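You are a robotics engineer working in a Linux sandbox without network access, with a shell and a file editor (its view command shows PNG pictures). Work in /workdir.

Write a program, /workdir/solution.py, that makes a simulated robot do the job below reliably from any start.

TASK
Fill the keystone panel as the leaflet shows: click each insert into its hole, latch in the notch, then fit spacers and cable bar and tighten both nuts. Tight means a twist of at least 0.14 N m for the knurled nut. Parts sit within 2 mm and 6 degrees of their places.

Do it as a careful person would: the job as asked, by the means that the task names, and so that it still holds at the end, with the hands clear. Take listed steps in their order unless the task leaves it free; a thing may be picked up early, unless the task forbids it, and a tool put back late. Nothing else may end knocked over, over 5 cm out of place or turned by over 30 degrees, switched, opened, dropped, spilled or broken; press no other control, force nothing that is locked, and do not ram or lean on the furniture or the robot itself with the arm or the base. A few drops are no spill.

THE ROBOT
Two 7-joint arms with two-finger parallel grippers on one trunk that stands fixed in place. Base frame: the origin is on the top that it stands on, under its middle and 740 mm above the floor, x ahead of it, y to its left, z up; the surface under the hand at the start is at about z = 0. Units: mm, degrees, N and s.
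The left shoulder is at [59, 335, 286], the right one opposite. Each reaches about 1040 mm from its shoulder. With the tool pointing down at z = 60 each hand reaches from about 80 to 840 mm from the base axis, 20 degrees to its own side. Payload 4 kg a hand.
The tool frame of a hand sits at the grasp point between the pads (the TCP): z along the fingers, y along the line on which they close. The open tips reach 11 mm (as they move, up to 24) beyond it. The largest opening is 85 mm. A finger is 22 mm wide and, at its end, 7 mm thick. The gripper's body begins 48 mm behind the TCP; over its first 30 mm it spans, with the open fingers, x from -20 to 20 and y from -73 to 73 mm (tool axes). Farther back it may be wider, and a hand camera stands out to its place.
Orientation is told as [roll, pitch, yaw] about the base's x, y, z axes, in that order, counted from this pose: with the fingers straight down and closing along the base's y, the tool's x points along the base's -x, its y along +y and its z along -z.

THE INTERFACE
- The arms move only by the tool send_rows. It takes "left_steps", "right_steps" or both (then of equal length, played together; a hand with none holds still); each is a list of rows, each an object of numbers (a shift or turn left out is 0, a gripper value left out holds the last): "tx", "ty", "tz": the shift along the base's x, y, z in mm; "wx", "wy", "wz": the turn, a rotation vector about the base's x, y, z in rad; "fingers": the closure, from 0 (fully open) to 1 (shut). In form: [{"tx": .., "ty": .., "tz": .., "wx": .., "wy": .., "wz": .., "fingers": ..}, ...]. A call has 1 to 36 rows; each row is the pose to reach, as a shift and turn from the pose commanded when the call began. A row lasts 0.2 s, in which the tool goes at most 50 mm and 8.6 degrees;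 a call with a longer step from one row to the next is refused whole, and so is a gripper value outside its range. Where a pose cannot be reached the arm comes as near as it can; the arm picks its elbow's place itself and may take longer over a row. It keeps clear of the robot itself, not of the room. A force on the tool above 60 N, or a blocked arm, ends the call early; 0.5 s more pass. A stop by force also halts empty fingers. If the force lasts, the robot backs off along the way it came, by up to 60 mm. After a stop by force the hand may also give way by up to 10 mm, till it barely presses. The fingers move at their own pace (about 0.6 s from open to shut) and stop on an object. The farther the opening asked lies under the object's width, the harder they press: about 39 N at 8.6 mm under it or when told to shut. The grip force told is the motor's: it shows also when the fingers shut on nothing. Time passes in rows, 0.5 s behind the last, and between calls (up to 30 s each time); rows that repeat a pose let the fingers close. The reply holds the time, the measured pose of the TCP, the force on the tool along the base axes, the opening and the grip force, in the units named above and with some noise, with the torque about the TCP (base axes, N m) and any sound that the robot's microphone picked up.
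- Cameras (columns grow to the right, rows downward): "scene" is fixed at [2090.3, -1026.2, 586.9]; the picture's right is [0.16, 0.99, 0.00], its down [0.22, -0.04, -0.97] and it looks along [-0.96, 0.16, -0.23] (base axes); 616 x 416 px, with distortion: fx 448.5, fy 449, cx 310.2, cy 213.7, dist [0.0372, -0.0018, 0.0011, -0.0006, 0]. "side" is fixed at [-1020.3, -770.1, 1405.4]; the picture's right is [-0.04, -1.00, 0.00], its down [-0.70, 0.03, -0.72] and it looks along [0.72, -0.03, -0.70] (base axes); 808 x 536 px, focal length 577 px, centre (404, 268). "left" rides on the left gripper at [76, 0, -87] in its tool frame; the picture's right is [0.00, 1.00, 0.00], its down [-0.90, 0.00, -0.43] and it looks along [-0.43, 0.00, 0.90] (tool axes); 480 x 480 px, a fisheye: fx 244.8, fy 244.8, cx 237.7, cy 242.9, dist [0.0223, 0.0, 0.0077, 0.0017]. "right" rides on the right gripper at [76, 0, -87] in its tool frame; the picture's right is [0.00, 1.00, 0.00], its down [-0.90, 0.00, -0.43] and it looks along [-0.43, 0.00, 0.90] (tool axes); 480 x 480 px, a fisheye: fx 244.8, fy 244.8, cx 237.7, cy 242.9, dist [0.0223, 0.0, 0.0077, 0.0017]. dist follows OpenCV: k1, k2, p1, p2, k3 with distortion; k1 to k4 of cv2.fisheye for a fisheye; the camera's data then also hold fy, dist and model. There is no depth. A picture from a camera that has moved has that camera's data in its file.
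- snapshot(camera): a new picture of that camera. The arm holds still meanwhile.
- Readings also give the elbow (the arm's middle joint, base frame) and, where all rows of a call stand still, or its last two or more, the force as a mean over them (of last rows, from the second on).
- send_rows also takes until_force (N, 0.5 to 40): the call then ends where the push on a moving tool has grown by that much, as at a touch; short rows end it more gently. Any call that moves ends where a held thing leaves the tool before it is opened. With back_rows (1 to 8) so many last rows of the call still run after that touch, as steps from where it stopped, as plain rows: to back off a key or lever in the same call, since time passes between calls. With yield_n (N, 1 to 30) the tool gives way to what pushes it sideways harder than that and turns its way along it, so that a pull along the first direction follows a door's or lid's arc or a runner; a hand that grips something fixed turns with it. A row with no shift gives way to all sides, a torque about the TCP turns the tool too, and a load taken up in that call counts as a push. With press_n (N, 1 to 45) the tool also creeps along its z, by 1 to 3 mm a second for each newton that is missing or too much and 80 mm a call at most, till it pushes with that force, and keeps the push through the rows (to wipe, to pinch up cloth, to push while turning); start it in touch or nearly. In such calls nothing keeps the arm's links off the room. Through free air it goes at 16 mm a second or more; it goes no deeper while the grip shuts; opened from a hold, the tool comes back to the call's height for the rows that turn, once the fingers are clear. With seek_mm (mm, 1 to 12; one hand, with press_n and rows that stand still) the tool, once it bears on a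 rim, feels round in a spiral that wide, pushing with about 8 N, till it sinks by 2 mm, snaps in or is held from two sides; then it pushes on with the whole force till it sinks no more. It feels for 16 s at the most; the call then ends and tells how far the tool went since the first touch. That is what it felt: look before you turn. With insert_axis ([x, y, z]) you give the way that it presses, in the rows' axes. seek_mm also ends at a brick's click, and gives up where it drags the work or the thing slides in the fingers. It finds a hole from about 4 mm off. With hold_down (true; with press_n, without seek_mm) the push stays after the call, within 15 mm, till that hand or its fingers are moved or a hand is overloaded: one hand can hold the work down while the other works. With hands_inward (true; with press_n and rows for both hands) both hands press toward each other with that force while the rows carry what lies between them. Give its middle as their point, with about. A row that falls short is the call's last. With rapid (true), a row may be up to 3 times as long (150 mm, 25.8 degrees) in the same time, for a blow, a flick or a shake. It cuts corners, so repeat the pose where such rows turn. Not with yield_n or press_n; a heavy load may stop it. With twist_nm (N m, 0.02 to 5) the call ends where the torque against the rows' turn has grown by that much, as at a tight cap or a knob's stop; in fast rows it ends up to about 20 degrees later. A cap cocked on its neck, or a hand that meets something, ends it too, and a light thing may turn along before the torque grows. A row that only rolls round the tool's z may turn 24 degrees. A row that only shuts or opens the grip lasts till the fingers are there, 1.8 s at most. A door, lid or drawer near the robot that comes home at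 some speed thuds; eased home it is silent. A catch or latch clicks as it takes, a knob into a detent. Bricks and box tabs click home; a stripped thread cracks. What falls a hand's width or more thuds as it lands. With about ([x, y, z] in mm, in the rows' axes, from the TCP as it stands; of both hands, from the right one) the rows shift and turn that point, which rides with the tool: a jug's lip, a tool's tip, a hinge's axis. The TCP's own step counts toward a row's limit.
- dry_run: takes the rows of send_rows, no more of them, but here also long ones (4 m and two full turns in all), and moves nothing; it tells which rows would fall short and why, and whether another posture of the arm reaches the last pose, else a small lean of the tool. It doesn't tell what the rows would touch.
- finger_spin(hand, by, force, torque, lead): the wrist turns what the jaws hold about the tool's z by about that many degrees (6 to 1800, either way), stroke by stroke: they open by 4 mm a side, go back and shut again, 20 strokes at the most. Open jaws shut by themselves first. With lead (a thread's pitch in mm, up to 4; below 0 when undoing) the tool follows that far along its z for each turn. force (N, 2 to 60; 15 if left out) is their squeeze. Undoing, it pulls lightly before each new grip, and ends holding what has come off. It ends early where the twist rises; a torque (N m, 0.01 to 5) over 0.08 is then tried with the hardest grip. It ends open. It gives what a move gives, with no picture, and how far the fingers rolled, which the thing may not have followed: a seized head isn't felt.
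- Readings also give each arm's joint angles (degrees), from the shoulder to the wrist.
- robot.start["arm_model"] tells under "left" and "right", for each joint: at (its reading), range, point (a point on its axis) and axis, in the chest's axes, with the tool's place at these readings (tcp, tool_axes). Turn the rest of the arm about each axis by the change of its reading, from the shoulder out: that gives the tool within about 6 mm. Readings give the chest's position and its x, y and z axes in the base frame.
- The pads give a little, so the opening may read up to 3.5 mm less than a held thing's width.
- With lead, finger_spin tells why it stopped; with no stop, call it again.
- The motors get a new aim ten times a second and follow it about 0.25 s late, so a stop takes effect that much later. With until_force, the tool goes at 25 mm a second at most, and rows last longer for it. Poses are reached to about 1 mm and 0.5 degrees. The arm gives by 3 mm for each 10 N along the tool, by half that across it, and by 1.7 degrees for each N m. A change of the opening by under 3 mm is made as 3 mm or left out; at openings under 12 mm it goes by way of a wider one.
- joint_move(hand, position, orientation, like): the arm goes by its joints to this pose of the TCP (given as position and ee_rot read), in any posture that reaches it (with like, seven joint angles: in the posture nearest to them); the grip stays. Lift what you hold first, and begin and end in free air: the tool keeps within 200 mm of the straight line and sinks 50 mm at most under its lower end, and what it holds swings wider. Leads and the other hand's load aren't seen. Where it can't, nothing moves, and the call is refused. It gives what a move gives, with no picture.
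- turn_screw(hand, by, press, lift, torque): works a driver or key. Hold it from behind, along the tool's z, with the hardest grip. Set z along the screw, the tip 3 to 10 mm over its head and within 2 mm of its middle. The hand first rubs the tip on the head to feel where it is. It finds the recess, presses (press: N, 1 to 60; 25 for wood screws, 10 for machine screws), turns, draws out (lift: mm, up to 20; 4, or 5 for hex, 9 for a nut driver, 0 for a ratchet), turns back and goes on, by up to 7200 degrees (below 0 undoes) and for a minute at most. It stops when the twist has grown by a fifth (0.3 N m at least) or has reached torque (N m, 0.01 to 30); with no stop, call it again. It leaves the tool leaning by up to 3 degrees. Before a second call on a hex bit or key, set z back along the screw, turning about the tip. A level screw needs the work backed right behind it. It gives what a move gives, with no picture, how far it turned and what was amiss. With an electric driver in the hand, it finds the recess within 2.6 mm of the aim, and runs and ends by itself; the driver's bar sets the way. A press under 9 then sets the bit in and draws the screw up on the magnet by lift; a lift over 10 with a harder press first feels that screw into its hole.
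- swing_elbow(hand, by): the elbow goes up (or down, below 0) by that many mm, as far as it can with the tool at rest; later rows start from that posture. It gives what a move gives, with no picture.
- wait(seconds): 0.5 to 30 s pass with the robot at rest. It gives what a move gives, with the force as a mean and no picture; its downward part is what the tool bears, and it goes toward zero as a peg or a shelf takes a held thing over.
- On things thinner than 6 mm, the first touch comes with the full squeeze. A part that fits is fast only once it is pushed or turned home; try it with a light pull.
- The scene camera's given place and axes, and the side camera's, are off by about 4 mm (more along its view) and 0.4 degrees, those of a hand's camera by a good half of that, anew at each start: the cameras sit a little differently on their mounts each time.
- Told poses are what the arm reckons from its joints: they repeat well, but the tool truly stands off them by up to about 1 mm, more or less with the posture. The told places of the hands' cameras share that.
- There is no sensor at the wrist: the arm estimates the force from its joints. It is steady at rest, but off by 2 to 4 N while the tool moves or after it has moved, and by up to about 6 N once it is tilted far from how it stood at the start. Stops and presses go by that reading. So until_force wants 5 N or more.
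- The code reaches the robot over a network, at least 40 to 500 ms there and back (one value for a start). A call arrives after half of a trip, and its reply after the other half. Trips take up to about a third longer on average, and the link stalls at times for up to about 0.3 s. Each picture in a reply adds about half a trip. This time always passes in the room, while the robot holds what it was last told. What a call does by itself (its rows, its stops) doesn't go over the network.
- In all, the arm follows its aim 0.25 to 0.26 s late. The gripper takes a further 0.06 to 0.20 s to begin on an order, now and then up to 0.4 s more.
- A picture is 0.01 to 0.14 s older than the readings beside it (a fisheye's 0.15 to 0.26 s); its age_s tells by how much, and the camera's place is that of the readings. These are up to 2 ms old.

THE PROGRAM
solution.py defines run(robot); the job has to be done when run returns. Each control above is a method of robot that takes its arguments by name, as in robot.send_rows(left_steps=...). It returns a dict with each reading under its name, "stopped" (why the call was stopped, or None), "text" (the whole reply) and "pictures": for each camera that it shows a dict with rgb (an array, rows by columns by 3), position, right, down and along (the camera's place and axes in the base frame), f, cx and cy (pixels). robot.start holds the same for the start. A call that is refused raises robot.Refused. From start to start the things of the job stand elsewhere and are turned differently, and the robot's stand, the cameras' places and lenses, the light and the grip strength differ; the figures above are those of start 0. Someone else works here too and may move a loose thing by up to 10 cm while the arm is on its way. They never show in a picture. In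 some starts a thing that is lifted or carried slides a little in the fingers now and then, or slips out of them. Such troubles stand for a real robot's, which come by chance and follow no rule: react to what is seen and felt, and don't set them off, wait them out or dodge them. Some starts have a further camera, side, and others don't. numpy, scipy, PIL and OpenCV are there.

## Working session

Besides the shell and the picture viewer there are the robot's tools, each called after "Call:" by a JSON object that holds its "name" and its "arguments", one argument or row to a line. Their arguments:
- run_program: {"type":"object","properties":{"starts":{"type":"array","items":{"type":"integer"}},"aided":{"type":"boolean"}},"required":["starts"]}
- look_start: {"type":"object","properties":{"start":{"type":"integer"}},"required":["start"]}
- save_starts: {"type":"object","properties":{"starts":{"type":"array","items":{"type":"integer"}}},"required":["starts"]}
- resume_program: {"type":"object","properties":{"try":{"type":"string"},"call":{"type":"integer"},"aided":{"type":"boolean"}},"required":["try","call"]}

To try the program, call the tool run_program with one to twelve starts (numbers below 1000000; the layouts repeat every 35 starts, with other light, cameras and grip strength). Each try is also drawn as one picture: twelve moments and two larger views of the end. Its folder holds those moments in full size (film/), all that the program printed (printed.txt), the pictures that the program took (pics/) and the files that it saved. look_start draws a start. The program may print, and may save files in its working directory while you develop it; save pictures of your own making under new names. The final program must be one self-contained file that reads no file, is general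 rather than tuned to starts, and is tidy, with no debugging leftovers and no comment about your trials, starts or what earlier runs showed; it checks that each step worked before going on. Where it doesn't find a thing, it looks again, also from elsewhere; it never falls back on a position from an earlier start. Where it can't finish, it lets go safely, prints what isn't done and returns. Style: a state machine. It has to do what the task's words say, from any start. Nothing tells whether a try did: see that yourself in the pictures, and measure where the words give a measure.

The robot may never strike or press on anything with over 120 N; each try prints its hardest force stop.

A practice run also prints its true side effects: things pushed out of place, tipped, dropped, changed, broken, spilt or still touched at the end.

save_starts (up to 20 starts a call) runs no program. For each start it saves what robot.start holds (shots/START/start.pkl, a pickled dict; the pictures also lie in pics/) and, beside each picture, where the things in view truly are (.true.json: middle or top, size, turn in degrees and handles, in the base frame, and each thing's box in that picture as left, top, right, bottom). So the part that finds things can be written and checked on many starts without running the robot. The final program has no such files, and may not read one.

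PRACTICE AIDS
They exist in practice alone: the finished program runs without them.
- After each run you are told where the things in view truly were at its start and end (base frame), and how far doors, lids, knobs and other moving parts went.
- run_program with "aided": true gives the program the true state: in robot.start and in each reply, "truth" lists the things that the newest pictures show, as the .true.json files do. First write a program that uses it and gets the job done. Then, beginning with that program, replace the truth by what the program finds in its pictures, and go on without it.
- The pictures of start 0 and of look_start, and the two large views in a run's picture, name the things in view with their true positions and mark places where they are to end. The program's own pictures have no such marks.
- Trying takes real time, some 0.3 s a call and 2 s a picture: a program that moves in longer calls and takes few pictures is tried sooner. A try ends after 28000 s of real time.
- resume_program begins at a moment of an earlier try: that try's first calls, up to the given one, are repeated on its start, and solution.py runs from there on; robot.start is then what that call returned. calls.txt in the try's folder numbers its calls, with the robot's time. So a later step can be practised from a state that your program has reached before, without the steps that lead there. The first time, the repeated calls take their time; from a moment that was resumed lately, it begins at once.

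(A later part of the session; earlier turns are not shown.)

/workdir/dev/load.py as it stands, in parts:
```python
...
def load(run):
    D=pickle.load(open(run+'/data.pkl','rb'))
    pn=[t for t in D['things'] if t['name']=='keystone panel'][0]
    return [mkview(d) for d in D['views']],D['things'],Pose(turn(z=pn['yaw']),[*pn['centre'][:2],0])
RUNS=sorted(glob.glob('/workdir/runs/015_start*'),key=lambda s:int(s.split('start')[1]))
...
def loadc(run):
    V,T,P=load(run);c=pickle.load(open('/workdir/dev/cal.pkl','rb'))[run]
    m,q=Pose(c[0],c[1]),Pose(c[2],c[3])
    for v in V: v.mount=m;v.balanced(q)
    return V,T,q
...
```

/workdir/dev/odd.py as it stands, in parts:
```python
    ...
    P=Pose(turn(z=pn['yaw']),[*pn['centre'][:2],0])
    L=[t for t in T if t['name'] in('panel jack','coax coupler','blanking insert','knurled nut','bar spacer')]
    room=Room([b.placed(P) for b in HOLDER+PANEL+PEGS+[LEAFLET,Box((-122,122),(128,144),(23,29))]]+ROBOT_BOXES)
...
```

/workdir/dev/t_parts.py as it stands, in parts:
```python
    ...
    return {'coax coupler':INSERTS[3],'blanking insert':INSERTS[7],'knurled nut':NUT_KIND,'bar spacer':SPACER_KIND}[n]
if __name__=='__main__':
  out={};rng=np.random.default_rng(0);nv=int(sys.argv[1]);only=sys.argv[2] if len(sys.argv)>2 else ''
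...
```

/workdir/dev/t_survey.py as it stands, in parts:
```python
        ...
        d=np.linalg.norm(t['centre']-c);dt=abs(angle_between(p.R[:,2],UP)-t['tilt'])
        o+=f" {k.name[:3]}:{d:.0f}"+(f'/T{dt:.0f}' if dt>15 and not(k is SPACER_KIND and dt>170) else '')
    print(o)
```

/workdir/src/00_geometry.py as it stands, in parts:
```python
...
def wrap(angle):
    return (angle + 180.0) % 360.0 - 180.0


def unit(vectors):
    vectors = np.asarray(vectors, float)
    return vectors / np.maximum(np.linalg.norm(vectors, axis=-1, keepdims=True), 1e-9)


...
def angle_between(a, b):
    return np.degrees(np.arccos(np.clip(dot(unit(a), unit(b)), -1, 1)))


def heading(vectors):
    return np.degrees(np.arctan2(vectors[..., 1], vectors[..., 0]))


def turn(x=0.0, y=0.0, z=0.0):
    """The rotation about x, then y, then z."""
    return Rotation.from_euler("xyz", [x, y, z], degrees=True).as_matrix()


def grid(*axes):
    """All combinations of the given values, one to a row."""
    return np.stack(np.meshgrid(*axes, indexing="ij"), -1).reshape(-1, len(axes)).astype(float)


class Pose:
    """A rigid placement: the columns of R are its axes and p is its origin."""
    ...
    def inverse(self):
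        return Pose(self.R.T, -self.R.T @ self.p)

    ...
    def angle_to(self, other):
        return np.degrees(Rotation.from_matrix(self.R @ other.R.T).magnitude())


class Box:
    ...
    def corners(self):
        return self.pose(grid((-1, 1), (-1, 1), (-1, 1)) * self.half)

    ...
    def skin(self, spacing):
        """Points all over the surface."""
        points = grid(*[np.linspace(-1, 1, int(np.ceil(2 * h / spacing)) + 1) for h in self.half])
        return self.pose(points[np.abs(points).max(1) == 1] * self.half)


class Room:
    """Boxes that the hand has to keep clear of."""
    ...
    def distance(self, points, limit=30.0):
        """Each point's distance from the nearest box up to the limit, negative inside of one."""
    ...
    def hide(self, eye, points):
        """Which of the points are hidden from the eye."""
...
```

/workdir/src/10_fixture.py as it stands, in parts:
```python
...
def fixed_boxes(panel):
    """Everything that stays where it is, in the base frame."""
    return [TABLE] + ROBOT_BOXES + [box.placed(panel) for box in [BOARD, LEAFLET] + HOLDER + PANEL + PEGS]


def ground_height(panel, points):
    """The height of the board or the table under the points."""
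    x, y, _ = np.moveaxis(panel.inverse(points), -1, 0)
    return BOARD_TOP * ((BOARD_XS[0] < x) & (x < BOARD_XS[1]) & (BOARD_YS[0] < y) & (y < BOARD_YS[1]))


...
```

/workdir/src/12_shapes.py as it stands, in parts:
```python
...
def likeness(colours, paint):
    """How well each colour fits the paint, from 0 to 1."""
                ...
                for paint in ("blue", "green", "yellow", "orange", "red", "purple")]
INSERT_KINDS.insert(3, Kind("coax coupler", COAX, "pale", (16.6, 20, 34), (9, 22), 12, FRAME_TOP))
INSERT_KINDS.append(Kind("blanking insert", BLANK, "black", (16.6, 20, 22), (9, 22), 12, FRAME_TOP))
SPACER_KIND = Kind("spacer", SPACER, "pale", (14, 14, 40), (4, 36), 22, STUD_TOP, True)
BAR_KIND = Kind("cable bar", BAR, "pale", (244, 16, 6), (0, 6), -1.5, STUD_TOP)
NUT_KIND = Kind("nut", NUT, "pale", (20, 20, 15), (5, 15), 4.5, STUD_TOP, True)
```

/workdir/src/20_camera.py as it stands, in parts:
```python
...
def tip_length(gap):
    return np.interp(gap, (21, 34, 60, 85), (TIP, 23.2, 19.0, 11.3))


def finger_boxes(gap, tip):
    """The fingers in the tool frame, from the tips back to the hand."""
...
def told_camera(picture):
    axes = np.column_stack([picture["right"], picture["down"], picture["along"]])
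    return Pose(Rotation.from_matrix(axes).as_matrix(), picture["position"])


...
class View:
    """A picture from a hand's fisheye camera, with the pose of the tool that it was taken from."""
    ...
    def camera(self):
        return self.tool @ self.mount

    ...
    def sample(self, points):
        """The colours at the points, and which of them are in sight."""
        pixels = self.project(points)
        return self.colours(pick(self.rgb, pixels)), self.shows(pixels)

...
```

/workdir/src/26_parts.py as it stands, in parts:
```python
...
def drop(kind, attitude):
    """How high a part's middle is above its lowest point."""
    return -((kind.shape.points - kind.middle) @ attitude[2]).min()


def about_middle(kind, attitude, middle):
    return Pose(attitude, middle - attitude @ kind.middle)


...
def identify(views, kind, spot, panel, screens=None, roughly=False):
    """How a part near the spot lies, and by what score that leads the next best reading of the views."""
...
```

```bash
cd /workdir; cat > src/40_arm.py <<'E'


# ---------------------------------------------------------------- the arms

FINGERS_DOWN = np.diag([-1.0, 1.0, -1.0])
UPPER_ARM, FOREARM, HAND_LENGTH = 421.0, 314.0, 309.0
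GIVE = 0.3      # mm that the arm yields for each N along the tool
SHOULDERS = {"right": np.array([59.0, -335.0, 286.0]), "left": np.array([59.0, 335.0, 286.0])}
HAND_BODY = [Box((-20, 20), (-75, 75), (-100, -48)), Box((-38, 38), (-38, 38), (-260, -90)),
             Box((-48, 48), (-48, 48), (-355, -260)), Box((-60, -35), (-25, 25), (-125, -80)),
             Box((62, 101), (-17, 17), (-122, -84)), Box((30, 86), (-47, 47), (-168, -140))]
HAND_BODY_SKIN = np.vstack([box.skin(max(13, box.half.min() * 0.7)) for box in HAND_BODY])


class Trouble(Exception):
    """A step did not go as planned."""


def tool_axes(stances):
    yaw, tilt = np.radians(stances[..., 3]), np.radians(stances[..., 4])
    ahead = np.stack([-np.cos(yaw), -np.sin(yaw), 0 * yaw], -1)
    across = np.stack([-np.sin(yaw), np.cos(yaw), 0 * yaw], -1)
    cos, sin = np.cos(tilt)[..., None], np.sin(tilt)[..., None]
    return np.stack([cos * ahead + sin * UP, across, sin * ahead - cos * UP], -1)


def tool_pose(stance):
    return Pose(tool_axes(stance), stance[:3])


def stance_of(tool):
    return np.r_[tool.p, heading(tool.R[:, 1]) - 90, np.degrees(np.arctan2(tool.R[2, 0], -tool.R[2, 2]))]


def stances_with(point, places, yaws, tilts):
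    """The stances that bring a point of the tool frame to the places."""
    yaws, tilts, _ = np.broadcast_arrays(yaws, tilts, np.asarray(places)[..., 0])
    stances = np.stack([0 * yaws] * 3 + [yaws, tilts], -1).astype(float)
    stances[..., :3] = places - tool_axes(stances) @ point
    return stances


def raised(stance, by):
    return stance + np.multiply.outer(by, [0, 0, 1, 0, 0])


def wrist_of(side, stances):
    """The wrist's place, counted from the shoulder."""
    return stances[..., :3] - HAND_LENGTH * tool_axes(stances)[..., 2] - SHOULDERS[side]


def winding(side, stances):
    """How far the hand is turned from having its camera on the side away from the shoulder."""
    return wrap(stances[..., 3] - heading(wrist_of(side, stances)) - 180)


class Posture:
    """How an arm stands at some stances with its elbow up."""

    def __init__(self, side, stances):
        self.wrist, axes = wrist_of(side, stances), tool_axes(stances)
        self.length = np.linalg.norm(self.wrist, axis=-1)
        outward = unit(self.wrist * [1, 1, 0])
        slope = np.arcsin(self.wrist[..., 2] / self.length) + np.arccos(
            np.clip((UPPER_ARM ** 2 + self.length ** 2 - FOREARM ** 2) / (2 * UPPER_ARM * self.length), -1, 1))
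        self.lean = 90 - np.degrees(slope)
        self.forearm = unit(self.wrist - UPPER_ARM * (np.cos(slope)[..., None] * outward + np.sin(slope)[..., None] * UP))
        self.bend, hinge = angle_between(self.forearm, axes[..., 2]), np.cross(self.forearm, axes[..., 2])
        self.forearm_roll = angle_between(hinge, np.cross(UP, outward))
        self.hand_roll = np.maximum(angle_between(hinge, -axes[..., 1]), np.abs(winding(side, stances)))

    def passable(self):
        return np.all((self.length > 258) & (self.length < 722) & (self.lean > 2) & (self.bend > 10) & (self.bend < 115))


def strain(side, stances):
    """How awkward the stances are: 0 when easy, infinite when out of reach."""
    arm, total = Posture(side, stances), 0.0
    for value, easy, limit in ((arm.length, 640, 718), (arm.length, 340, 266), (arm.lean, 16, 5), (arm.bend, 90, 112),
                               (arm.bend, 40, 16), (arm.forearm_roll, 60, 120), (arm.hand_roll, 120, 165)):
        share = np.maximum((value - easy) / (limit - easy), 0)
        total = total + np.where(share > 1, np.inf, 2 * share ** 2)
    return total


class Hand:
    """Points on a hand with a given opening and load, each with the margin that it needs."""

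    def __init__(self, side, gap, load=()):
        fingers = zip(finger_boxes(gap, tip_length(gap - 16)), np.repeat([4, 6, 9, 14], 2), np.repeat([0, 0.5, 3, 6], 2))
        groups = [(HAND_BODY_SKIN, 8.0)] + [(box.skin(6), 0.0) for box in load] \
            + [(box.skin(spacing), margin) for box, spacing, margin in fingers]
        self.side, self.points = side, np.vstack([points for points, _ in groups])
        self.margins = np.concatenate([np.full(len(points), margin) for points, margin in groups])

    def clearance(self, room, stances, thinning=1):
        """How far the hand and the forearm stay from the room at each stance, beyond their margins."""
        stances = np.atleast_2d(stances)
        points = self.points[::thinning] @ tool_axes(stances).transpose(0, 2, 1) + stances[:, None, :3]
        arm = Posture(self.side, stances)
        forearm = SHOULDERS[self.side] + arm.wrist - np.multiply.outer([60, 130, 200], arm.forearm)
        return np.minimum((room.distance(points) - self.margins[::thinning]).min(1),
                          room.distance(forearm, 90).min(0) - 60)


def subdivided(stances, shift, angle):
    """The way through the stances in steps of at most that shift and angle, without its start."""
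    steps = []
    for a, b in zip(stances, stances[1:]):
        b = b - [0, 0, 0, 0, 0]
        size = max(np.linalg.norm((b - a)[:3]) / shift, np.linalg.norm((b - a)[3:]) / angle)
        if size > 1e-6:
            steps.extend(np.linspace(a, b, int(np.ceil(size)) + 1)[1:])
    return np.array(steps or [stances[-1]])


def unwound(stances):
    """The same stances, with no jump of a whole turn from one to the next."""
    stances = np.vstack(stances)
    stances[:, 3] = np.unwrap(stances[:, 3], period=360)
    return stances


def ways(hand, room, start, goal, wound=None):
    """Yields clear ways between two stances, the lowest first. The wrist never winds past its stop."""
    side = hand.side
    wrists = wrist_of(side, start), wrist_of(side, goal)
    bearings, radii = [heading(w) for w in wrists], [np.hypot(*w[:2]) for w in wrists]
    goal = goal.copy()
    goal[3] = start[3] + winding(side, goal) - (winding(side, start) if wound is None else wound) \
        + bearings[1] - bearings[0]
    share = np.linspace(0, 1, 9)
    straight = start + share[:, None] * (goal - start)
    layouts = [straight]
    for bulge in (0, 70, -70):
        bearing = np.radians(np.interp(share, (0, 1), bearings))
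        radius = np.interp(share, (0, 1), radii) + bulge * np.sin(np.pi * share)
        layouts.append(straight.copy())
        layouts[-1][:, :2] += radius[:, None] * np.c_[np.cos(bearing), np.sin(bearing)] - wrist_of(side, straight)[:, :2]
    needed = min(8.0, hand.clearance(room, [start, goal]).min() - 0.5)
    checked = Posture(side, start).passable()
    for height, middle in itertools.product((0, 85, 105, 125, 150, 190, 250, 330), layouts):
        middle = middle.copy()
        middle[:, 2] = np.maximum(middle[:, 2], height)
        way = subdivided([start, *middle, goal], 12, 5)
        if Posture(side, way if checked else way[len(way) // 2:]).passable() \
                and hand.clearance(room, subdivided(middle, 12, 5), 7).min() > 8 \
                and hand.clearance(room, subdivided(middle, 12, 5)).min() > 8 \
                and hand.clearance(room, way).min() > needed:
            yield way


class Arm:
    """One arm with its gripper and camera."""

    def __init__(self, robot, side):
        self.robot, self.side, self.reply = robot, side, robot.start
        self.mount, self.calibrated, self.load, self.sounds = CAMERA_MOUNT, False, [], ""
        self.camera_offset = told_camera(robot.start["pictures"][side]).p - self.tool(CAMERA_MOUNT.p)

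    def reading(self, name):
        return np.asarray(self.reply[f"{self.side}_{name}"], float)

    @property
    def tool(self):
        return Pose(turn(*self.reading("ee_rot")) @ FINGERS_DOWN, self.reading("position"))

    @property
    def stance(self):
        return stance_of(self.tool)

    @property
    def gap(self):
        return float(self.reading("finger_gap"))

    @property
    def push(self):
        return float(self.reading("ft_force")[2])

    @property
    def hand(self):
        return Hand(self.side, self.gap, self.load)

    @property
    def wound(self):
        """The present winding; the joints tell on which side of half a turn it lies."""
        joints = self.reading("joint angles")
        rolled = (joints[4] + joints[6]) * (1 if self.side == "right" else -1)
        return rolled + wrap(winding(self.side, self.stance) - rolled)

    def look(self):
        picture = self.robot.snapshot(camera=self.side)["pictures"][self.side]
        tool = told_camera(picture) @ CAMERA_MOUNT.inverse
        return View(picture, Pose(tool.R, tool.p - self.camera_offset), self.mount, self.gap)

    def rows(self, stances):
        tool = self.tool
        turns = Rotation.from_matrix(tool_axes(stances) @ tool.R.T).as_rotvec()
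        for last, this in zip(turns, turns[1:]):
            axis = unit(this)
            this += axis * 2 * np.pi * np.round((last - this) @ axis / (2 * np.pi))
        return [dict(zip(("tx", "ty", "tz", "wx", "wy", "wz"), map(float, row)))
                for row in np.hstack([stances[:, :3] - tool.p, turns])]

    def note(self, reply):
        """Keeps a reply and tells why its call was stopped, if it was."""
        self.reply = reply
        self.sounds += str(reply.get("heard") or "")
        return reply["stopped"]

    def send(self, rows, **options):
        return self.note(self.robot.send_rows(**{f"{self.side}_steps": rows}, **options))

    def set_gap(self, gap):
        self.send([{"fingers": float(np.clip(1 - gap / OPEN_GAP, 0, 1))}])

    def reaches(self, way):
        """Asks the robot whether the arm can follow the way from where it is."""
        way = subdivided(unwound([self.stance, way]), 120, 20)
        way = way[np.unique(np.linspace(len(way) - 1, 0, 36).round().astype(int))]
        try:
            text = self.robot.dry_run(**{f"{self.side}_steps": self.rows(way)})["text"]
        except self.robot.Refused as refusal:  # dev
            log('dry run refused', refusal)  # dev
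            return False  # dev
        except self.robot.Refused:
            return False
        if "short" in text: log('dry', self.side, way[-1].round(), self.reading("joint angles"), text[:260])  # dev
        return "short" not in text

    def way_to(self, goal, room, onward=()):
        """A clear way to the stance that the arm can follow, along with what comes after it, or None."""
        options = itertools.islice(ways(self.hand, room, self.stance, goal, self.wound), 2)
        return next((way for way in options if self.reaches(np.vstack([way, *onward]))), None)

    def follow(self, way, room):
        """Goes along a way through free air, the slower the nearer things are, and comes to rest at its end."""
        points = unwound([self.stance, way])
        steps = np.diff(points, axis=0)
        pace = np.clip(self.hand.clearance(room, way, 3) / 20, 0.35, 0.7 if self.load else 1.0)
        effort = np.r_[0, np.cumsum(np.maximum(np.linalg.norm(steps[:, :3], axis=1) / 40,
                                               np.linalg.norm(steps[:, 3:], axis=1) / 7.5) / pace + 1e-9)]
        marks = np.r_[np.linspace(0, effort[-1], int(np.ceil(effort[-1])) + 1)[1:], effort[-1]]
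        stances = np.column_stack([np.interp(marks, effort, column) for column in points.T])
        for part in np.array_split(stances, int(np.ceil(len(stances) / 22))):
            if self.send(self.rows(part)):
                raise Trouble(f"the {self.side} arm was stopped: {self.reply['stopped']}")
        if np.linalg.norm(self.tool.p - way[-1][:3]) > 5 or self.tool.angle_to(tool_pose(way[-1])) > 3:
            raise Trouble(f"the {self.side} arm fell short of its aim")

    def go(self, goal, room):
        way = self.way_to(goal, room)
        if way is None:
            raise Trouble(f"the {self.side} arm has no clear way")
        self.follow(way, room)

    def slide(self, goal, step=8.0, **options):
        """Goes straight to a stance nearby and tells why it was stopped, if it was."""
        line = unwound([self.stance, goal])
        step = max(step, np.linalg.norm((line[1] - line[0])[:3]) / 35)
        return self.send(self.rows(subdivided(line, step, 4)), **options)

    def lower(self, goal, force=9.0):
        """Goes down to a stance unless it meets something, and tells how far above it the tool stays."""
        for height, step in ((4, 5), (0, 1.5)):
            if self.stance[2] > goal[2] + height + 1 and self.slide(raised(goal, height), step, until_force=force):
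                break
        return self.stance[2] - goal[2]

    def lift(self, by):
        if self.slide(raised(self.stance, by)):
            raise Trouble(f"the {self.side} arm was stopped as it rose: {self.reply['stopped']}")

    def ease(self, idle_push):
        """Takes back the tool's push."""
        for _ in range(3):
            if self.push - idle_push > 5:
                self.send([{"tz": GIVE * (self.push - idle_push - 2)}])

    def park(self, room):
        """Swings the arm out to its own side."""
        bearing = 45 if self.side == "left" else -70
        place = SHOULDERS[self.side] + turn(z=bearing) @ [450, 0, 25]
        self.go(np.r_[place, bearing + 180 + np.clip(self.wound, -110, 110), 0], room)

    def look_at(self, target, room, screens, distance, slant=0.0, unlike=(), wound=None):
        """Takes a picture of the target, or gives None.

        It is taken from about that distance and that angle to the vertical, from another side than the
        views that it is to be unlike, and with about that winding.
        """
        yaw, tilt, up, aside, far = grid(np.arange(0, 360, 15), (-25, -12, 0, 15, 30, 45), (-2, -16, -30),
                                         (-28, -14, 0, 14, 28), distance * np.array([0.85, 1, 1.2, 1.5, 2])).T
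        sights = unit(np.column_stack([np.tan(np.radians(aside)), np.tan(np.radians(up)), np.ones(len(up))]))
        stances = stances_with(self.mount.p, target, yaw, tilt)
        backward = -np.einsum("nij,nj->ni", tool_axes(stances), sights @ self.mount.R.T)
        stances[:, :3] += backward * far[:, None]
        turning = np.abs(winding(self.side, stances) - (self.wound if wound is None else wound))
        cost = strain(self.side, stances) + ((angle_between(backward, UP) - slant) / 11) ** 2 \
            + 5 * np.abs(np.log(far / distance)) + (np.hypot(up, aside) / 50) ** 2 \
            + turning / (70 if wound is None else 20) + np.abs(tilt - self.stance[4]) / 70
        for view in unlike:
            cost += (np.maximum(50 - angle_between(backward, view.camera.p - target), 0) / 16) ** 2
        cost[screens.hide(target, target + backward * far[:, None])] = np.inf
        order, hand, failures = np.argsort(cost)[:np.isfinite(cost).sum()], self.hand, 0
        for batch in np.array_split(order, len(order) // 40 + 1) if len(order) else ():
            for stance in stances[batch][hand.clearance(room, stances[batch], 7) > 14]:
                way = self.way_to(stance, room)
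                if way is not None:
                    self.follow(way, room)
                    return self.look()
                failures += 1
                if failures > 12:
                    return None
        return None
E
sed -i '/b = b - \[0, 0, 0, 0, 0\]/d' src/40_arm.py
cat > src/50_plan.py <<'E'


# ---------------------------------------------------------------- planning how to take a part and where to put it

FITTED, UPRIGHT, LYING, UPSIDE_DOWN = range(4)      # how many more moves a part needs
TILTS = (-45, -40, -35, -25, -15, -8, 0, 8, 15, 25, 35, 40, 45, 50, 55, 58)
PAD_HALF_WIDTH, GROUND_MARGIN, ARM_CHANGE = 11.0, 1.5, 3.0
TIP_POINT = np.array([0, 0, TIP])


@dataclass
class Move:
    """Taking a part up at one stance and letting it go at another."""
    side: str
    pick: np.ndarray
    held: Pose          # the part in the tool frame
    width: float
    opening: float
    outcome: int
    cost: float
    swing: float = 0.0  # how far the tilt changes on the way
    place: np.ndarray = None


def closings(kind, pose):
    """Yields the yaws at which jaws can close on a part, each with the attitude that they force on it."""
    if kind.is_round:
        level = np.cross(UP, pose.R[:, 2]) if abs(pose.R[2, 2]) < 0.98 else np.array([1.0, 0, 0])
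    else:
        level = min(pose.R.T[:2], key=lambda axis: abs(axis[2]))
    for yaw in heading(level) + np.arange(0, 360, 15):
        across = turn(z=yaw)[:, 1]
        own = across @ pose.R
        faces = unit([own * [1, 1, 0], own * UP] if kind.is_round else np.diag(own))
        face = pose.R @ max(faces, key=lambda face: face @ own)
        aligning = unit(np.cross(face, across)) * np.radians(angle_between(face, across))
        yield yaw, Rotation.from_rotvec(aligning).as_matrix() @ pose.R


def swings(kind, yaw, attitude):
    """Yields the changes of tilt after which a held part can be set down, each with how it then rests."""
    ahead, across, _ = -turn(z=yaw).T
    endwise = abs(attitude[:, 2] @ across) > 0.5
    if endwise and kind.is_round:
        yield 0.0, LYING
        return
    axis = attitude[:, 0 if endwise else 2]
    outcomes = [LYING] * 4 if endwise else [UPRIGHT, LYING, UPRIGHT if kind is SPACER_KIND else UPSIDE_DOWN, LYING]
    for quarter, outcome in enumerate(outcomes):
        swing = wrap(np.degrees(np.arctan2(axis @ ahead, axis[2])) - 90 * quarter)
        yield swing, outcome
        if kind is NUT_KIND and outcome == LYING and abs(swing) > 60:
            yield swing - 10 * np.sign(swing), outcome


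def width_of(kind, held):
    """How wide a held part is between the pads."""
    across = np.abs(held.R[1])
    return np.hypot(*across[:2]) * kind.size[0] + across[2] * kind.size[2] if kind.is_round else across @ kind.size


class Planner:
    """Finds the moves that bring one part nearer to its seat."""

    def __init__(self, kind, seat, panel, boxes, side):
        self.kind, self.seat, self.panel, self.side = kind, seat, panel, side
        self.room, self.hands, self.openings = Room(boxes), {}, {}
        spots = panel(grid(np.arange(-260, 261, 20), (56, 78, 100), [BOARD_TOP]))
        free = Room([box for box in boxes if box.corners()[:, 2].max() > BOARD_TOP + 1]).distance(spots, 45)
        self.spots = spots[free > 25]
        onward = np.min([self.easiest(arm, self.spots + 30 * UP) + self.easiest(arm, seat.p + 40 * UP)
                         for arm in SHOULDERS], axis=0)
        self.spot_costs = ((45 - free[free > 25]) / 14) ** 2 + np.minimum(onward, 8) / 2 \
            + np.linalg.norm(self.spots - seat.p, axis=1) / 120

    def fitting_tilts(self):
        return (0,) if self.kind is NUT_KIND else (0, -7, 7, -13, 13)

    def easiest(self, side, places):
        """The least strain with which an arm holds a part upright over the places."""
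        yaws = heading(places - SHOULDERS[side]) + 180
        return np.min([strain(side, stances_with(np.zeros(3), places, yaws, tilt)) for tilt in self.fitting_tilts()], 0)

    def opening_at(self, side, stance, width, least=0.0):
        """The widest opening with which the hand can come down to the stance and close there, or None."""
        key = (side, *stance.round(1), round(width), round(least))
        if key not in self.openings:
            clear = (gap for gap in max(width, least) + np.array([12, 7]) if self.is_clear(side, stance, gap))
            self.openings[key] = next(clear, None) if self.is_clear(side, stance, width) else None
        return self.openings[key]

    def is_clear(self, side, stance, gap):
        key = side, round(gap)
        hand = self.hands[key] = self.hands.get(key) or Hand(*key)
        return np.all(hand.clearance(self.room, raised(stance, np.array([0, 3, 15, 35]))) > [0.5, 1.5, 1.5, 1.5])

    def moves(self, pose):
        """Yields the moves for a part with that pose, the best first."""
        yield from itertools.islice(self.fitting_moves(pose), 6)
        if self.kind is not BAR_KIND:
            grips = [grip for outcome in (UPRIGHT, LYING, UPSIDE_DOWN)
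                     for grip in itertools.islice(self.grips(pose, outcome), 6)]
            for grip in sorted(grips, key=lambda grip: grip.cost + 5 * grip.outcome):
                yield from self.with_places(grip)[:2]

    def fitting_moves(self, pose):
        """Yields the moves that take an upright part to its seat, the best first."""
        kind, axis = self.kind, pose.R[:, 2]
        if (abs(axis[2]) if kind is SPACER_KIND else axis[2]) < np.cos(np.radians(10)):
            return
        pose = about_middle(kind, turn(z=self.seat.yaw if kind.is_round else pose.yaw), pose(kind.middle))
        turns = np.arange(0, 360, 15) if kind.is_round else (0, 180)
        twists = turns if kind.is_round or kind is BAR_KIND else [0]
        own, twist, tilt = grid(turns, twists, self.fitting_tilts()).T
        tips = np.multiply.outer(np.maximum(kind.tips, ground_height(self.panel, pose.p) + GROUND_MARGIN - pose.p[2])
                                 + PAD_HALF_WIDTH * np.abs(np.sin(np.radians(tilt))), UP)
        picks = stances_with(TIP_POINT, pose(tips), pose.yaw + own, tilt)
        places = stances_with(TIP_POINT, self.seat(tips), self.seat.yaw + own + twist, tilt)
        costs = np.array([strain(side, picks) + strain(side, places) + ARM_CHANGE * (side != self.side)
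                          + np.abs(winding(side, picks) - winding(side, places)) / 90 + (tilt / 8) ** 2
                          + np.abs(winding(side, places)) / 180 for side in SHOULDERS])
        for side, k, cost in by_cost(costs):
            opening = self.opening_at(side, picks[k], kind.size[1])
            if opening and self.opening_at(side, places[k], kind.size[1]):
                spun = Pose(turn(z=-twist[k]))
                yield Move(side, picks[k], tool_pose(picks[k]).inverse @ pose @ spun, kind.size[1], opening, FITTED,
                           cost, place=places[k])

    def grips(self, pose, outcome):
        """Yields the ways to take a part so that it can be set down with that outcome, roughly the best first."""
        kind, middle = self.kind, pose(self.kind.middle)
        options = [(attitude, yaw, tilt, swing, pose.angle_to(Pose(attitude)))
                   for yaw, attitude in closings(kind, pose)
                   for swing, result in swings(kind, yaw, attitude) if result == outcome
                   for tilt in TILTS if TILTS[0] - 1 <= tilt + swing <= TILTS[-1] + 1]
        if not options:
            return
        yaw, tilt, swing, skew = np.array([option[1:] for option in options]).T
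        stances = stances_with(TIP_POINT - 5 * UP, middle, yaw, tilt)
        costs = np.array([strain(side, stances) + ARM_CHANGE * (side != self.side) + (skew / 9) ** 2
                          + (tilt / 60) ** 2 + ((tilt + swing) / 60) ** 2 for side in SHOULDERS])
        for side, k, cost in itertools.islice(by_cost(costs), 150):
            aligned = about_middle(kind, options[k][0], middle)
            span = 2 * np.abs((pose(kind.shape.points) - middle) @ turn(z=yaw[k])[:, 1]).max()
            width = width_of(kind, tool_pose(stances[k]).inverse @ aligned)
            pick, hold = self.finger_place(aligned, stances[k], swing[k], width, max(span - 3, width))
            if hold > 0.2 and np.isfinite(strain(side, pick)):
                opening = self.opening_at(side, pick, width, span - 3)
                if opening:
                    yield Move(side, pick, tool_pose(pick).inverse @ aligned, width, opening, outcome,
                               cost + 8 * max(0.55 - hold, 0), swing[k])

    def finger_place(self, pose, stance, swing, width, span):
        """The stance of that yaw and tilt at which the pads cover most of a part, and the share that they cover."""
        kind, axes, middle = self.kind, tool_axes(stance), pose(self.kind.middle)
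        core = (pose(kind.core()) - middle) @ axes
        tips = grid(np.arange(-12, 12.1, 1.5), [0], np.arange(-10, 20, 0.75))
        later = tool_axes(stance + [0, 0, 0, 0, swing])
        tips = tips[tips @ later[2] - PAD_HALF_WIDTH * abs(later[2, 0]) + drop(kind, later @ axes.T @ pose.R)
                    > GROUND_MARGIN]
        edges = np.array([(x, side * y, z) for x in np.linspace(-PAD_HALF_WIDTH, PAD_HALF_WIDTH, 4) for side in (-1, 1)
                          for y, z in ((width / 2, 0), (span / 2 + 10.5, 0), (span / 2 + 17, -9))])
        clear = self.room.distance(middle + (tips[:, None] + edges) @ axes.T, 4).min(1)
        hold = np.mean((np.abs(core[:, 0] - tips[:, None, 0]) < PAD_HALF_WIDTH - 1) & (core[:, 2] < tips[:, None, 2]), 1)
        hold *= clear > GROUND_MARGIN
        best = np.argmax(hold * (1 + 0.08 * clear - 0.005 * np.abs(tips[:, 0])))
        return stances_with(TIP_POINT, middle + axes @ tips[best], *stance[3:]), hold[best]

    def with_places(self, grip):
        """The grip with places on the board from which the part can go on, the best first."""
        side, tilt, moves = grip.side, grip.pick[4] + grip.swing, []
        height = drop(self.kind, tool_axes(np.array([0, 0, 0, 0, tilt])) @ grip.held.R)
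        for yaw in self.panel.yaw + np.arange(0, 360, 15):
            places = stances_with(grip.held(self.kind.middle), self.spots + height * UP, yaw, tilt)
            costs = self.spot_costs + strain(side, places) + np.abs(winding(side, places) - winding(side, grip.pick)) / 150
            clear = (k for k in np.argsort(costs)[:8] if np.isfinite(costs[k])
                     and self.opening_at(side, places[k], grip.width) == grip.width + 12)
            for k in itertools.islice(clear, 1):
                pose = tool_pose(places[k]) @ grip.held
                onward = next(self.fitting_moves(pose) if grip.outcome == UPRIGHT else self.grips(pose, grip.outcome - 1),
                              None)
                if onward:
                    moves.append(replace(grip, place=places[k], cost=grip.cost + costs[k] + onward.cost))
        return sorted(moves, key=lambda move: move.cost)


def by_cost(costs):
    """Yields side, index and cost for the finite costs, which come in one row for each arm."""
    for flat in np.argsort(costs, axis=None)[:np.isfinite(costs).sum()]:
        row, k = divmod(flat, costs.shape[1])
        yield list(SHOULDERS)[row], k, costs[row, k]
E
```

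```text
(no output)
```

```bash
cd /workdir; cat > dev/conv.py <<'E'
exec(open('/workdir/dev/load.py').read())
for r in RUNS[:9]:
    V,T,P=loadc(r);scr=Room(fixed_boxes(P));o=r[-3:]
    for t in T:
        if t['tilt']==0: continue
        c=np.array(t['centre']);S=[v for v in V if v.tag=='part' and np.allclose(v.info['centre_true'],c)]
        if len(S)<3: continue
        ks=[k for k in INSERT_KINDS+[SPACER_KIND,NUT_KIND] if k.name.split()[-1] in t['name']]
        k=max(ks,key=lambda k:sum(likeness(v.sample(c+grid((-3,3),(-3,3),[4]))[0],k.paint).sum() for v in S))
        s=identify(S,k,c,P,scr);R=s.pose.R
        o+=f" {k.name.split()[-1][:2]}{t['tilt']}:z{wrap(heading(R[:,2])-t['yaw']):.0f},y{wrap(heading(R[:,1])-t['yaw']):.0f},xz{R[2,0]:.1f},yz{R[2,1]:.1f}"
    print(o)
E
python dev/conv.py
```

```text
t74 sp90:z-90,y-0,xz-1.0,yz0.0 ja90:z-172,y98,xz1.0,yz-0.0 ja121:z-20,y-104,xz0.8,yz0.2 in90:z-179,y91,xz1.0,yz-0.0
t76 ja90:z-172,y98,xz1.0,yz-0.0 ja90:z123,y33,xz1.0,yz-0.0 ja90:z-172,y98,xz1.0,yz-0.0 ja90:z-174,y96,xz1.0,yz-0.0 ja90:z-173,y97,xz1.0,yz-0.0 in90:z-178,y92,xz1.0,yz-0.0 nu46:z78,y168,xz-0.7,yz-0.0
t77 ja90:z-172,y98,xz1.0,yz-0.0 ja90:z-173,y97,xz1.0,yz-0.0 ja90:z-172,y98,xz1.0,yz-0.0 ja90:z-174,y96,xz1.0,yz0.0 ja90:z-170,y100,xz1.0,yz0.0
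t80 ja90:z-174,y96,xz1.0,yz-0.0 ja90:z-172,y98,xz1.0,yz-0.0 ja90:z-172,y98,xz1.0,yz0.0 ja90:z-172,y98,xz1.0,yz0.0 ja90:z-171,y99,xz1.0,yz-0.0 in90:z-178,y92,xz1.0,yz-0.0 nu180:z33,y-82,xz0.0,yz-0.0
t84 ja90:z-172,y98,xz1.0,yz-0.0 ja90:z-171,y99,xz1.0,yz-0.0 ja90:z-172,y98,xz1.0,yz0.0 ja90:z-174,y96,xz1.0,yz0.0 in90:z-177,y93,xz1.0,yz-0.0
t86 ja90:z-171,y99,xz1.0,yz-0.0 ja90:z-172,y98,xz1.0,yz0.0 ja90:z-172,y98,xz1.0,yz-0.0 ja90:z-173,y97,xz1.0,yz-0.0 ja90:z-172,y98,xz1.0,yz-0.0 in90:z-166,y104,xz1.0,yz-0.0 nu90:z-90,y0,xz-1.0,yz0.0
t90 ja90:z-172,y98,xz1.0,yz-0.0 ja90:z-172,y98,xz1.0,yz0.0 ja90:z-172,y98,xz1.0,yz0.0 ja90:z-172,y98,xz1.0,yz-0.0 ja90:z-171,y99,xz1.0,yz0.0 in90:z-178,y92,xz1.0,yz-0.0
t92 ja115:z-1,y-91,xz0.9,yz-0.0 ja90:z174,y84,xz1.0,yz-0.0 ja90:z-172,y98,xz1.0,yz-0.0 ja90:z-154,y116,xz1.0,yz0.0 ja90:z-173,y97,xz1.0,yz0.0 in90:z-178,y92,xz1.0,yz-0.0 nu46:z-100,y-10,xz-0.7,yz-0.0
t94 ja90:z83,y-7,xz1.0,yz-0.0 ja90:z-172,y98,xz1.0,yz-0.0 ja90:z-174,y96,xz1.0,yz-0.0 ja90:z-172,y98,xz1.0,yz-0.0 ja90:z-173,y97,xz1.0,yz0.0 in90:z-178,y92,xz1.0,yz-0.0
```

```bash
cd /workdir; cat > dev/t_plan.py <<'E'
import json
exec(open('/workdir/dev/load.py').read())
def layout(s):
    th={}
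    for f in glob.glob(f'/workdir/shots/{s}/pics/*.true.json'):
        for t in json.load(open(f))['things']: th[(t['name'],tuple(t['centre']))]=t
    T=list(th.values());b=[t for t in T if t['name']=='panel work board'][0]
    P=Pose(turn(z=b['yaw']),[*b['centre'][:2],0])@Pose(p=(0,-62,0))
    by=lambda n:[t for t in T if t['name']==n]
    jacks=by('panel jack');up=[t for t in jacks if np.linalg.norm(P.inverse(t['centre'])[:2]-[-140,74])<3];rest=[t for t in jacks if t not in up]
    np.random.seed(s);np.random.shuffle(rest);rest+=[None]*5
    order=[rest[0],rest[1],up[0],by('coax coupler')[0],rest[2],rest[3],rest[4],by('blanking insert')[0]]+by('bar spacer')+by('cable bar')+by('knurled nut')
    kinds=INSERT_KINDS+[SPACER_KIND]*2+[BAR_KIND]+[NUT_KIND]*2
    seats=[(x,0,15) for x in HOLE_XS]+[(x,0,16) for x in STUD_XS]+[(0,0,56)]+[(x,0,62) for x in STUD_XS]
    out=[]
    for k,t,seat in zip(kinds,order,seats):
        if t is None: continue
        if t['tilt']==0: R=turn(z=t['yaw'])
        elif k.is_round: R=turn(y=t['tilt'],z=t['yaw']+(78 if t['tilt']<60 and t['yaw']<0 else -95))
        else: R=turn(y=t['tilt'],z=t['yaw']+(-10 if t['tilt']>100 else -172))@turn(z=180)
        c=np.array(t['centre'],float)
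        if t['tilt'] in(0,90,92,180) and k is not BAR_KIND and not(t['tilt']==90 and 13<c[2]<19): c[2]=ground_height(P,c)+drop(k,R)
        out.append([k,about_middle(k,R,c),P@Pose(p=seat)])
    return P,out
if __name__=='__main__':
  for s in eval(sys.argv[1]):
    P,parts=layout(s);side='right';o=f'{s}:';t0=time.time();n=0
    for part in parts:
        k,pose,seat=part;o+=f' {k.name[:3]}'
        boxes=fixed_boxes(P)+[q[0].box(q[1],0.5 if q[1] is q[2] else 2) for q in parts if q is not part]
        for i in range(5):
            pl=Planner(k,seat,P,boxes,side);m=None
            for c in pl.moves(pose):
                hand=Hand(c.side,c.width,[k.box(c.held)])
                if next(ways(hand,pl.room,raised(c.pick,25),raised(c.place,30 if c.outcome else k.mouth+30-seat.p[2])),None) is not None: m=c;break
                o+='!'
            if m is None: o+=f'[NONE {P.inverse(pose(k.middle)).round()}]';break
            n+=1;side=m.side
            o+=f"[{'L' if side=='left' else ''}{m.outcome}"+(f" {m.pick[4]:.0f}>{m.place[4]:.0f}" if m.outcome or m.pick[4] else '')+(f' c{m.cost:.0f}' if m.cost>(8 if m.outcome else 3) else '')+']'
            pose=tool_pose(m.place)@m.held
            if m.outcome==0: break
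            if k is NUT_KIND and m.outcome==LYING:
                R=turn(y=90,z=heading(pose.R[:,2]));pose=about_middle(k,R,pose(k.middle)*[1,1,0]+UP*(14+drop(k,R)))
        part[1]=seat
    print(o.replace('[0]',''),n,f'{time.time()-t0:.0f}s',flush=True)
E
(python dev/t_plan.py "range(0,18)" > /tmp/a.txt 2>&1 & python dev/t_plan.py "range(18,35)" > /tmp/b.txt 2>&1; wait); cat /tmp/a.txt /tmp/b.txt
```

```text
0: blu[2 -15>-15][1 -40>50] gre[2 8>8][1 -35>55 c9] yel[0 -7>-7] coa ora[2 -25>-25][1 -35>55] red[2 0>0][1 -35>55] pur[L1 -40>50][L0] bla[L2 0>0][L1 -35>55][L0] spa[L0] spa[L0] cab[NONE [  0. 136.  26.]] nut[L0] nut[L0] 23 21s
1: blu[2 0>0][1 -40>50] gre[1 -40>50] yel coa ora[1 -40>50] red[2 35>35][1 -40>50] pur[1 -45>45] bla[2 -15>-15][1 -40>50] spa[1 -35>55] spa[0 13>13 c4] cab[NONE [  0. 136.  26.]] nut[1 25>25] nut 23 10s
2: blu[2 -8>-8][1 -35>55] gre[2 0>0][1 -35>55] yel coa ora[1 -40>50 c9] red[2 25>25][1 -40>50] pur[2 -40>-40][1 -40>50] bla[1 -35>55 c9][0 -7>-7 c5] spa[0 -7>-7] spa[0 7>7] cab[NONE [  0. 136.  26.]] nut nut[1 25>25] 23 14s
3: blu![L1 -40>50 c10][L0] gre[L1 -35>55 c9][L0] yel[L0] coa[L0] ora[L1 -40>50][L0] red[L2 8>8][L1 -40>50][L0] pur[L2 0>0][L1 -40>50][L0] bla[2 -8>-8][1 -40>50] spa spa cab[NONE [  0. 136.  26.]] nut[1 15>15] nut[1 25>25] 23 11s
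4: blu[2 15>15][1 -35>55] gre[1 -40>50] yel coa ora[2 0>0][1 -40>50] red[2 -15>-46][1 -40>50] pur[2 -15>-15][1 -40>50] bla[2 -25>-25][1 -35>55] spa spa[1 -35>55] cab[NONE [  0. 136.  26.]] nut nut[1 25>25] 25 14s
5: blu[1 -35>55] gre[L1 -35>55 c9][L0] yel[L0] coa[L0] ora[L1 -40>50][L0] red[L2 8>8][L1 -35>55][L0] pur[L2 25>51 c10][L2 0>0][L1 -40>50][L0] bla[L1 -45>45][L0] spa[L0 13>13 c4] spa[L0 7>7] cab[NONE [  0. 136.  26.]] nut[L0] nut[0 c3] 21 9s
6: blu[2 15>15][1 -40>50] gre[2 15>15][1 -35>55] yel coa ora[L1 -40>50][L0] red[L1 -40>50][L0] pur!![L2 -8>-8][L1 -35>55][L0] bla[1 -45>45] spa spa[0 13>13 c5] cab[NONE [  0. 136.  26.]] nut nut[1 -15>31] 22 12s
7: blu[1 -40>50][0 -7>-7] gre[2 0>0][1 -40>50][0 -7>-7] yel[0 -7>-7] coa ora[2 -8>-8][1 -40>50] red[1 -40>50] pur[2 0>0][1 -40>50] bla[NONE [-307.   88.   11.]] spa[0 -7>-7] spa[0 7>7] cab[NONE [  0. 136.  26.]] nut nut 19 13s
8: blu[2 0>0][1 -35>55] gre[2 -15>-15][1 -35>55] yel coa ora[2 -45>-45][1 -35>55] red[2 8>8][1 -35>55] pur[2 25>25][1 -35>55] bla[2 -25>-25][1 -40>50] spa spa cab[NONE [  0. 136.  26.]] nut nut 24 16s
9: blu[2 0>0][1 -35>55] gre[1 -40>50] yel coa ora[2 -8>-8][1 -40>50] red[2 -8>-8][1 -35>55] pur[2 8>8][1 -40>50] bla[L1 -35>55 c11][L0] spa[L0 7>7] spa[0 13>13 c8] cab[NONE [  0. 136.  26.]] nut[1 25>25] nut[1 0>0] 24 13s
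10: blu[1 -40>50] gre[1 45>-45] yel coa ora[2 -8>-8][1 -35>55] red[2 -15>-15][1 -40>50] pur[1 -40>50] bla[1 -40>50] spa spa cab[NONE [  0. 136.  26.]] nut[2 50>-30][1 -45>45] nut 22 8s
11: blu[2 -15>-15][1 -40>50] gre[2 -15>-43][1 -40>50] yel coa ora[1 -35>55 c8] red[2 -8>-8][1 -40>50] pur[2 -15>-15][1 -40>50] bla[2 -15>-15][1 -40>50] spa spa[1 45>-45 c8] cab[NONE [  0. 136.  26.]] nut nut 24 12s
12: blu[2 15>-20][1 -40>50] gre[1 -35>39] yel coa ora[2 -45>-45][1 -40>50] red[2 -40>-40][1 -40>50] pur[1 -35>55] bla[1 -45>45] spa spa[0 13>13 c4] cab[NONE [  0. 136.  26.]] nut[L0 c4] nut[0 c3] 21 7s
13: blu[L2 -8>-8][1 -40>50 c9] gre[1 -35>55] yel coa ora[L1 -40>50][L0] red[L1 -40>50][L0] pur[L2 -8>-8][L1 -35>55][L0] bla[L2 0>0][L1 -40>50][L0] spa[L0] spa[0 13>13 c8] cab[NONE [  0. 136.  26.]] nut nut 21 10s
14: blu!!!!!!!!!!!![NONE [-279.  -64.    8.]] gre[L2 -8>-8][L2 0>0][L2 0>0][L2 0>0][L2 0>0] yel[L0] coa[L0] ora[NONE [-85. -60.   8.]] red[2 -15>-15][L1 -40>50 c11][L0] pur[2 -8>-8 c11][1 -40>50 c10][0 -13>-13 c5] bla[L2 -8>-8][1 -40>50 c16][0 -13>-13 c4] spa[1 -25>-25][L0 7>7 c4] spa[0 -7>-7 c5] cab[NONE [  0. 136.  26.]] nut[1 -8>-8][L0 c3] nut[L1 8>8 c10][0 c7] 23 32s
15: blu[1 -40>50] gre[L1 -40>50 c9][L0] yel[L0] coa[L0] ora[1 -40>50 c9] red[1 -40>50 c8] pur[1 -40>50] bla[1 -35>55 c11][0 -7>-7 c5] spa spa cab[NONE [  0. 136.  26.]] nut[L0 c4] nut[L1 15>15][L0] 19 5s
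16: blu[1 -35>55 c10][0 -7>-7] gre[2 8>8][1 -40>50] yel coa ora[2 0>0][1 -40>50] red[2 0>0][1 -40>50] pur[1 -40>50] bla[2 -15>-15][1 -40>50] spa spa cab[NONE [  0. 136.  26.]] nut[1 -45>45] nut[1 25>25] 24 12s
17: blu[2 25>25][1 -35>55] gre[2 8>8][1 -40>50] yel coa ora[2 -25>-25][1 -40>50] red[2 0>0][1 -35>55] pur[1 -40>50] bla[1 -40>50] spa[0 -7>-7] spa cab[NONE [  0. 136.  26.]] nut[1 25>25] nut 23 10s
18: blu[2 -15>-15][1 -35>55] gre[2 -8>-8][1 -40>50] yel coa ora[1 -35>55] red[2 -8>-8][1 -40>50] pur[2 0>0][1 -35>55] bla!!!![2 -25>-25][1 -40>50] spa spa[1 -35>55] cab[NONE [  0. 136.  26.]] nut nut 24 16s
19: blu[1 -45>45] gre[L1 -35>55 c15][L0 13>13 c7] yel[L0] coa[L0] ora[L1 15>-46][L0] red[L2 15>15][L1 -35>55][L0] pur[L1 -40>50][L0] bla[L1 -35>55 c8][L0] spa[L0] spa[L2 25>25][L1 -35>55][L0 7>7] cab[NONE [  0. 136.  26.]] nut[L1 25>25][L0] nut[0 c4] 22 10s
20: blu[2 -25>-25][1 -35>55] gre[2 25>25][1 -40>50] yel coa ora[1 -35>55 c8] red[1 -35>55 c9] pur[1 -40>50] bla[2 -15>-15][1 -40>50] spa spa[0 7>7] cab[NONE [  0. 136.  26.]] nut[1 25>25] nut[1 0>0] 23 12s
21: blu[2 -25>-25][1 -35>55] gre[1 -40>50] yel coa ora[2 -8>-8][1 -40>50] red[2 25>25][1 -40>50] pur[1 -40>50] bla[1 -40>50] spa spa[0 7>7] cab[NONE [  0. 136.  26.]] nut[1 25>25] nut 22 11s
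22: blu[1 -40>50] gre!![2 -25>-25][1 -40>50] yel coa ora[2 8>8][1 -40>50] red[2 -15>10][1 -35>55] pur[1 -35>55] bla[2 -25>-25][1 -40>50] spa spa[0 7>7] cab[NONE [  0. 136.  26.]] nut[2 25>-19][1 -45>45] nut[1 15>15] 25 15s
23: blu[2 8>8][1 -40>50] gre[L1 -40>50][L0] yel[L0] coa[L0] ora[1 -40>50 c8] red[1 -15>33] pur[1 -40>50] bla[1 -45>45] spa[1 25>25] spa[1 25>25] cab[NONE [  0. 136.  26.]] nut nut 21 8s
24: blu[2 -25>-25]![2 -25>-25]![2 -25>-25]![2 -25>-25]![2 -25>-25] gre[2 8>8]!!![2 -8>-8]!![2 -8>-8]!![2 -8>-8]!![2 -8>-8] yel[L0 7>7 c5] coa[0 -13>-13 c7] ora[1 -35>55 c10][0 -7>-7] red[1 -40>50 c10][0 -7>-7] bla[2 -25>-25][1 -45>45][0 -7>-7] spa[1 -8>-8][L0 7>7 c4] spa[0 -7>-7 c4] cab[NONE [ -1. 136.  26.]] nut[1 0>0][L0 c4] nut[0 c3] 25 29s
25: blu[2 0>0 c9][1 50>-40 c9][L0 c4] gre!!!!!!!!!![L2 -8>-8]!![L1 -40>50][L0 7>7] yel[L0 7>7] coa[0 -13>-13 c7] ora[2 0>0][1 -40>50][0 -7>-7] red![L1 -25>-25 c11][0 -7>-7 c5] pur[1 -40>50][0 -7>-7] bla[1 -45>45 c9][0 -7>-7] spa[L0 13>13 c7] spa[0 c4] cab[NONE [  0. 136.  26.]] nut[1 0>0][L0 c4] nut[L1 35>35][0 c4] 23 15s
26: blu[2 -15>-42][1 -40>50] gre[1 -40>50] yel coa ora[L1 -40>50][L0] red[L1 -35>55][L0] pur[L1 -35>55][L0] bla[1 -40>50] spa[0 13>13 c6] spa[0 7>7] cab[NONE [  0. 136.  26.]] nut nut[1 25>25] 20 6s
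27: blu[2 -15>-15][1 -40>50] gre[1 -40>50] yel coa ora[L1 -40>50][L0] red[L2 0>0][L1 -40>50][L0] pur[L1 45>-45][L0] bla!![L1 -40>50][L0] spa[L0] spa[0 c3] cab[NONE [  0. 136.  26.]] nut[1 25>25] nut[1 15>15] 22 10s
28: blu[L1 -35>55 c14][L0] gre[1 -35>55 c8] yel coa ora[2 0>0][1 -35>55] red[2 -8>-8][1 -40>50] pur[L1 -40>50][L0] bla[L1 -40>50 c10][L0 -7>-7 c4] spa[L0 13>13 c5] spa[L2 25>25][L1 -35>55][L0] cab[NONE [  0. 136.  26.]] nut[L0] nut[0 c3] 22 9s
29: blu[2 0>0][1 -40>50] gre[1 -35>55] yel coa ora[2 -25>-25][1 -40>50] red[1 -35>55 c9] pur[1 -40>50] bla[2 -40>-40][1 -35>55] spa[2 -15>-15][1 -35>55] spa cab[NONE [  0. 136.  26.]] nut nut 23 10s
30: blu[1 -35>55 c11][L0 7>7 c5] gre[L2 -15>-15]![L1 -40>50 c9][L0] yel[L0] coa[L0] ora!!!![L2 -8>-8][1 -40>50 c9][0 -7>-7 c4] red[2 55>55 c13][1 -40>50 c12][0 -7>-7] pur!!!!!!!![2 -45>-45 c18][1 -40>50][0 -7>-7] bla[2 -15>-15][1 -40>50][0 -7>-7] spa[1 0>0][L0 c3] spa[0 -7>-7 c4] cab[NONE [  0. 136.  26.]] nut[1 -8>-8][L0 c3] nut[L1 35>35][0 c4] 26 18s
31: blu[1 -40>50] gre[2 -15>-15][1 -35>55] yel coa ora[2 8>8][1 -40>50] red[2 15>15][1 -40>50] pur[L1 -35>55][L0] bla[L1 -35>57][L0] spa[L0] spa[0 7>7 c4] cab[NONE [  0. 136.  26.]] nut nut 21 9s
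32: blu[2 0>-2][1 -40>50] gre[2 15>15][1 -35>55] yel coa ora[2 -15>-15][1 -40>50] red[L1 -40>50][L0] pur[L2 50>50 c9][1 -40>50 c8] bla[1 -40>50] spa spa[0 13>13 c5] cab[NONE [  0. 136.  26.]] nut nut 22 9s
33: blu[L1 -40>50][L0] gre[L2 0>0][L1 -35>55 c10][L0] yel[L0] coa[L0] ora[1 -35>55 c8] red[2 0>0][1 -40>50] pur[2 -15>-15][1 -40>50] bla[L2 -8>-8][1 -35>55 c16]![0 -13>-13 c6] spa spa[2 25>25][1 -35>55] cab[NONE [  0. 136.  26.]] nut[1 25>25] nut 25 12s
34: blu[1 -35>55] gre[L1 -40>50][L0] yel[L0] coa[L0] ora[1 -40>50 c10] red[1 -40>50] pur[2 -8>-8][1 -40>50] bla[1 -35>55] spa spa cab[NONE [  0. 136.  26.]] nut[1 25>25] nut[2 -15>28 c9][1 -35>55] 22 8s
```

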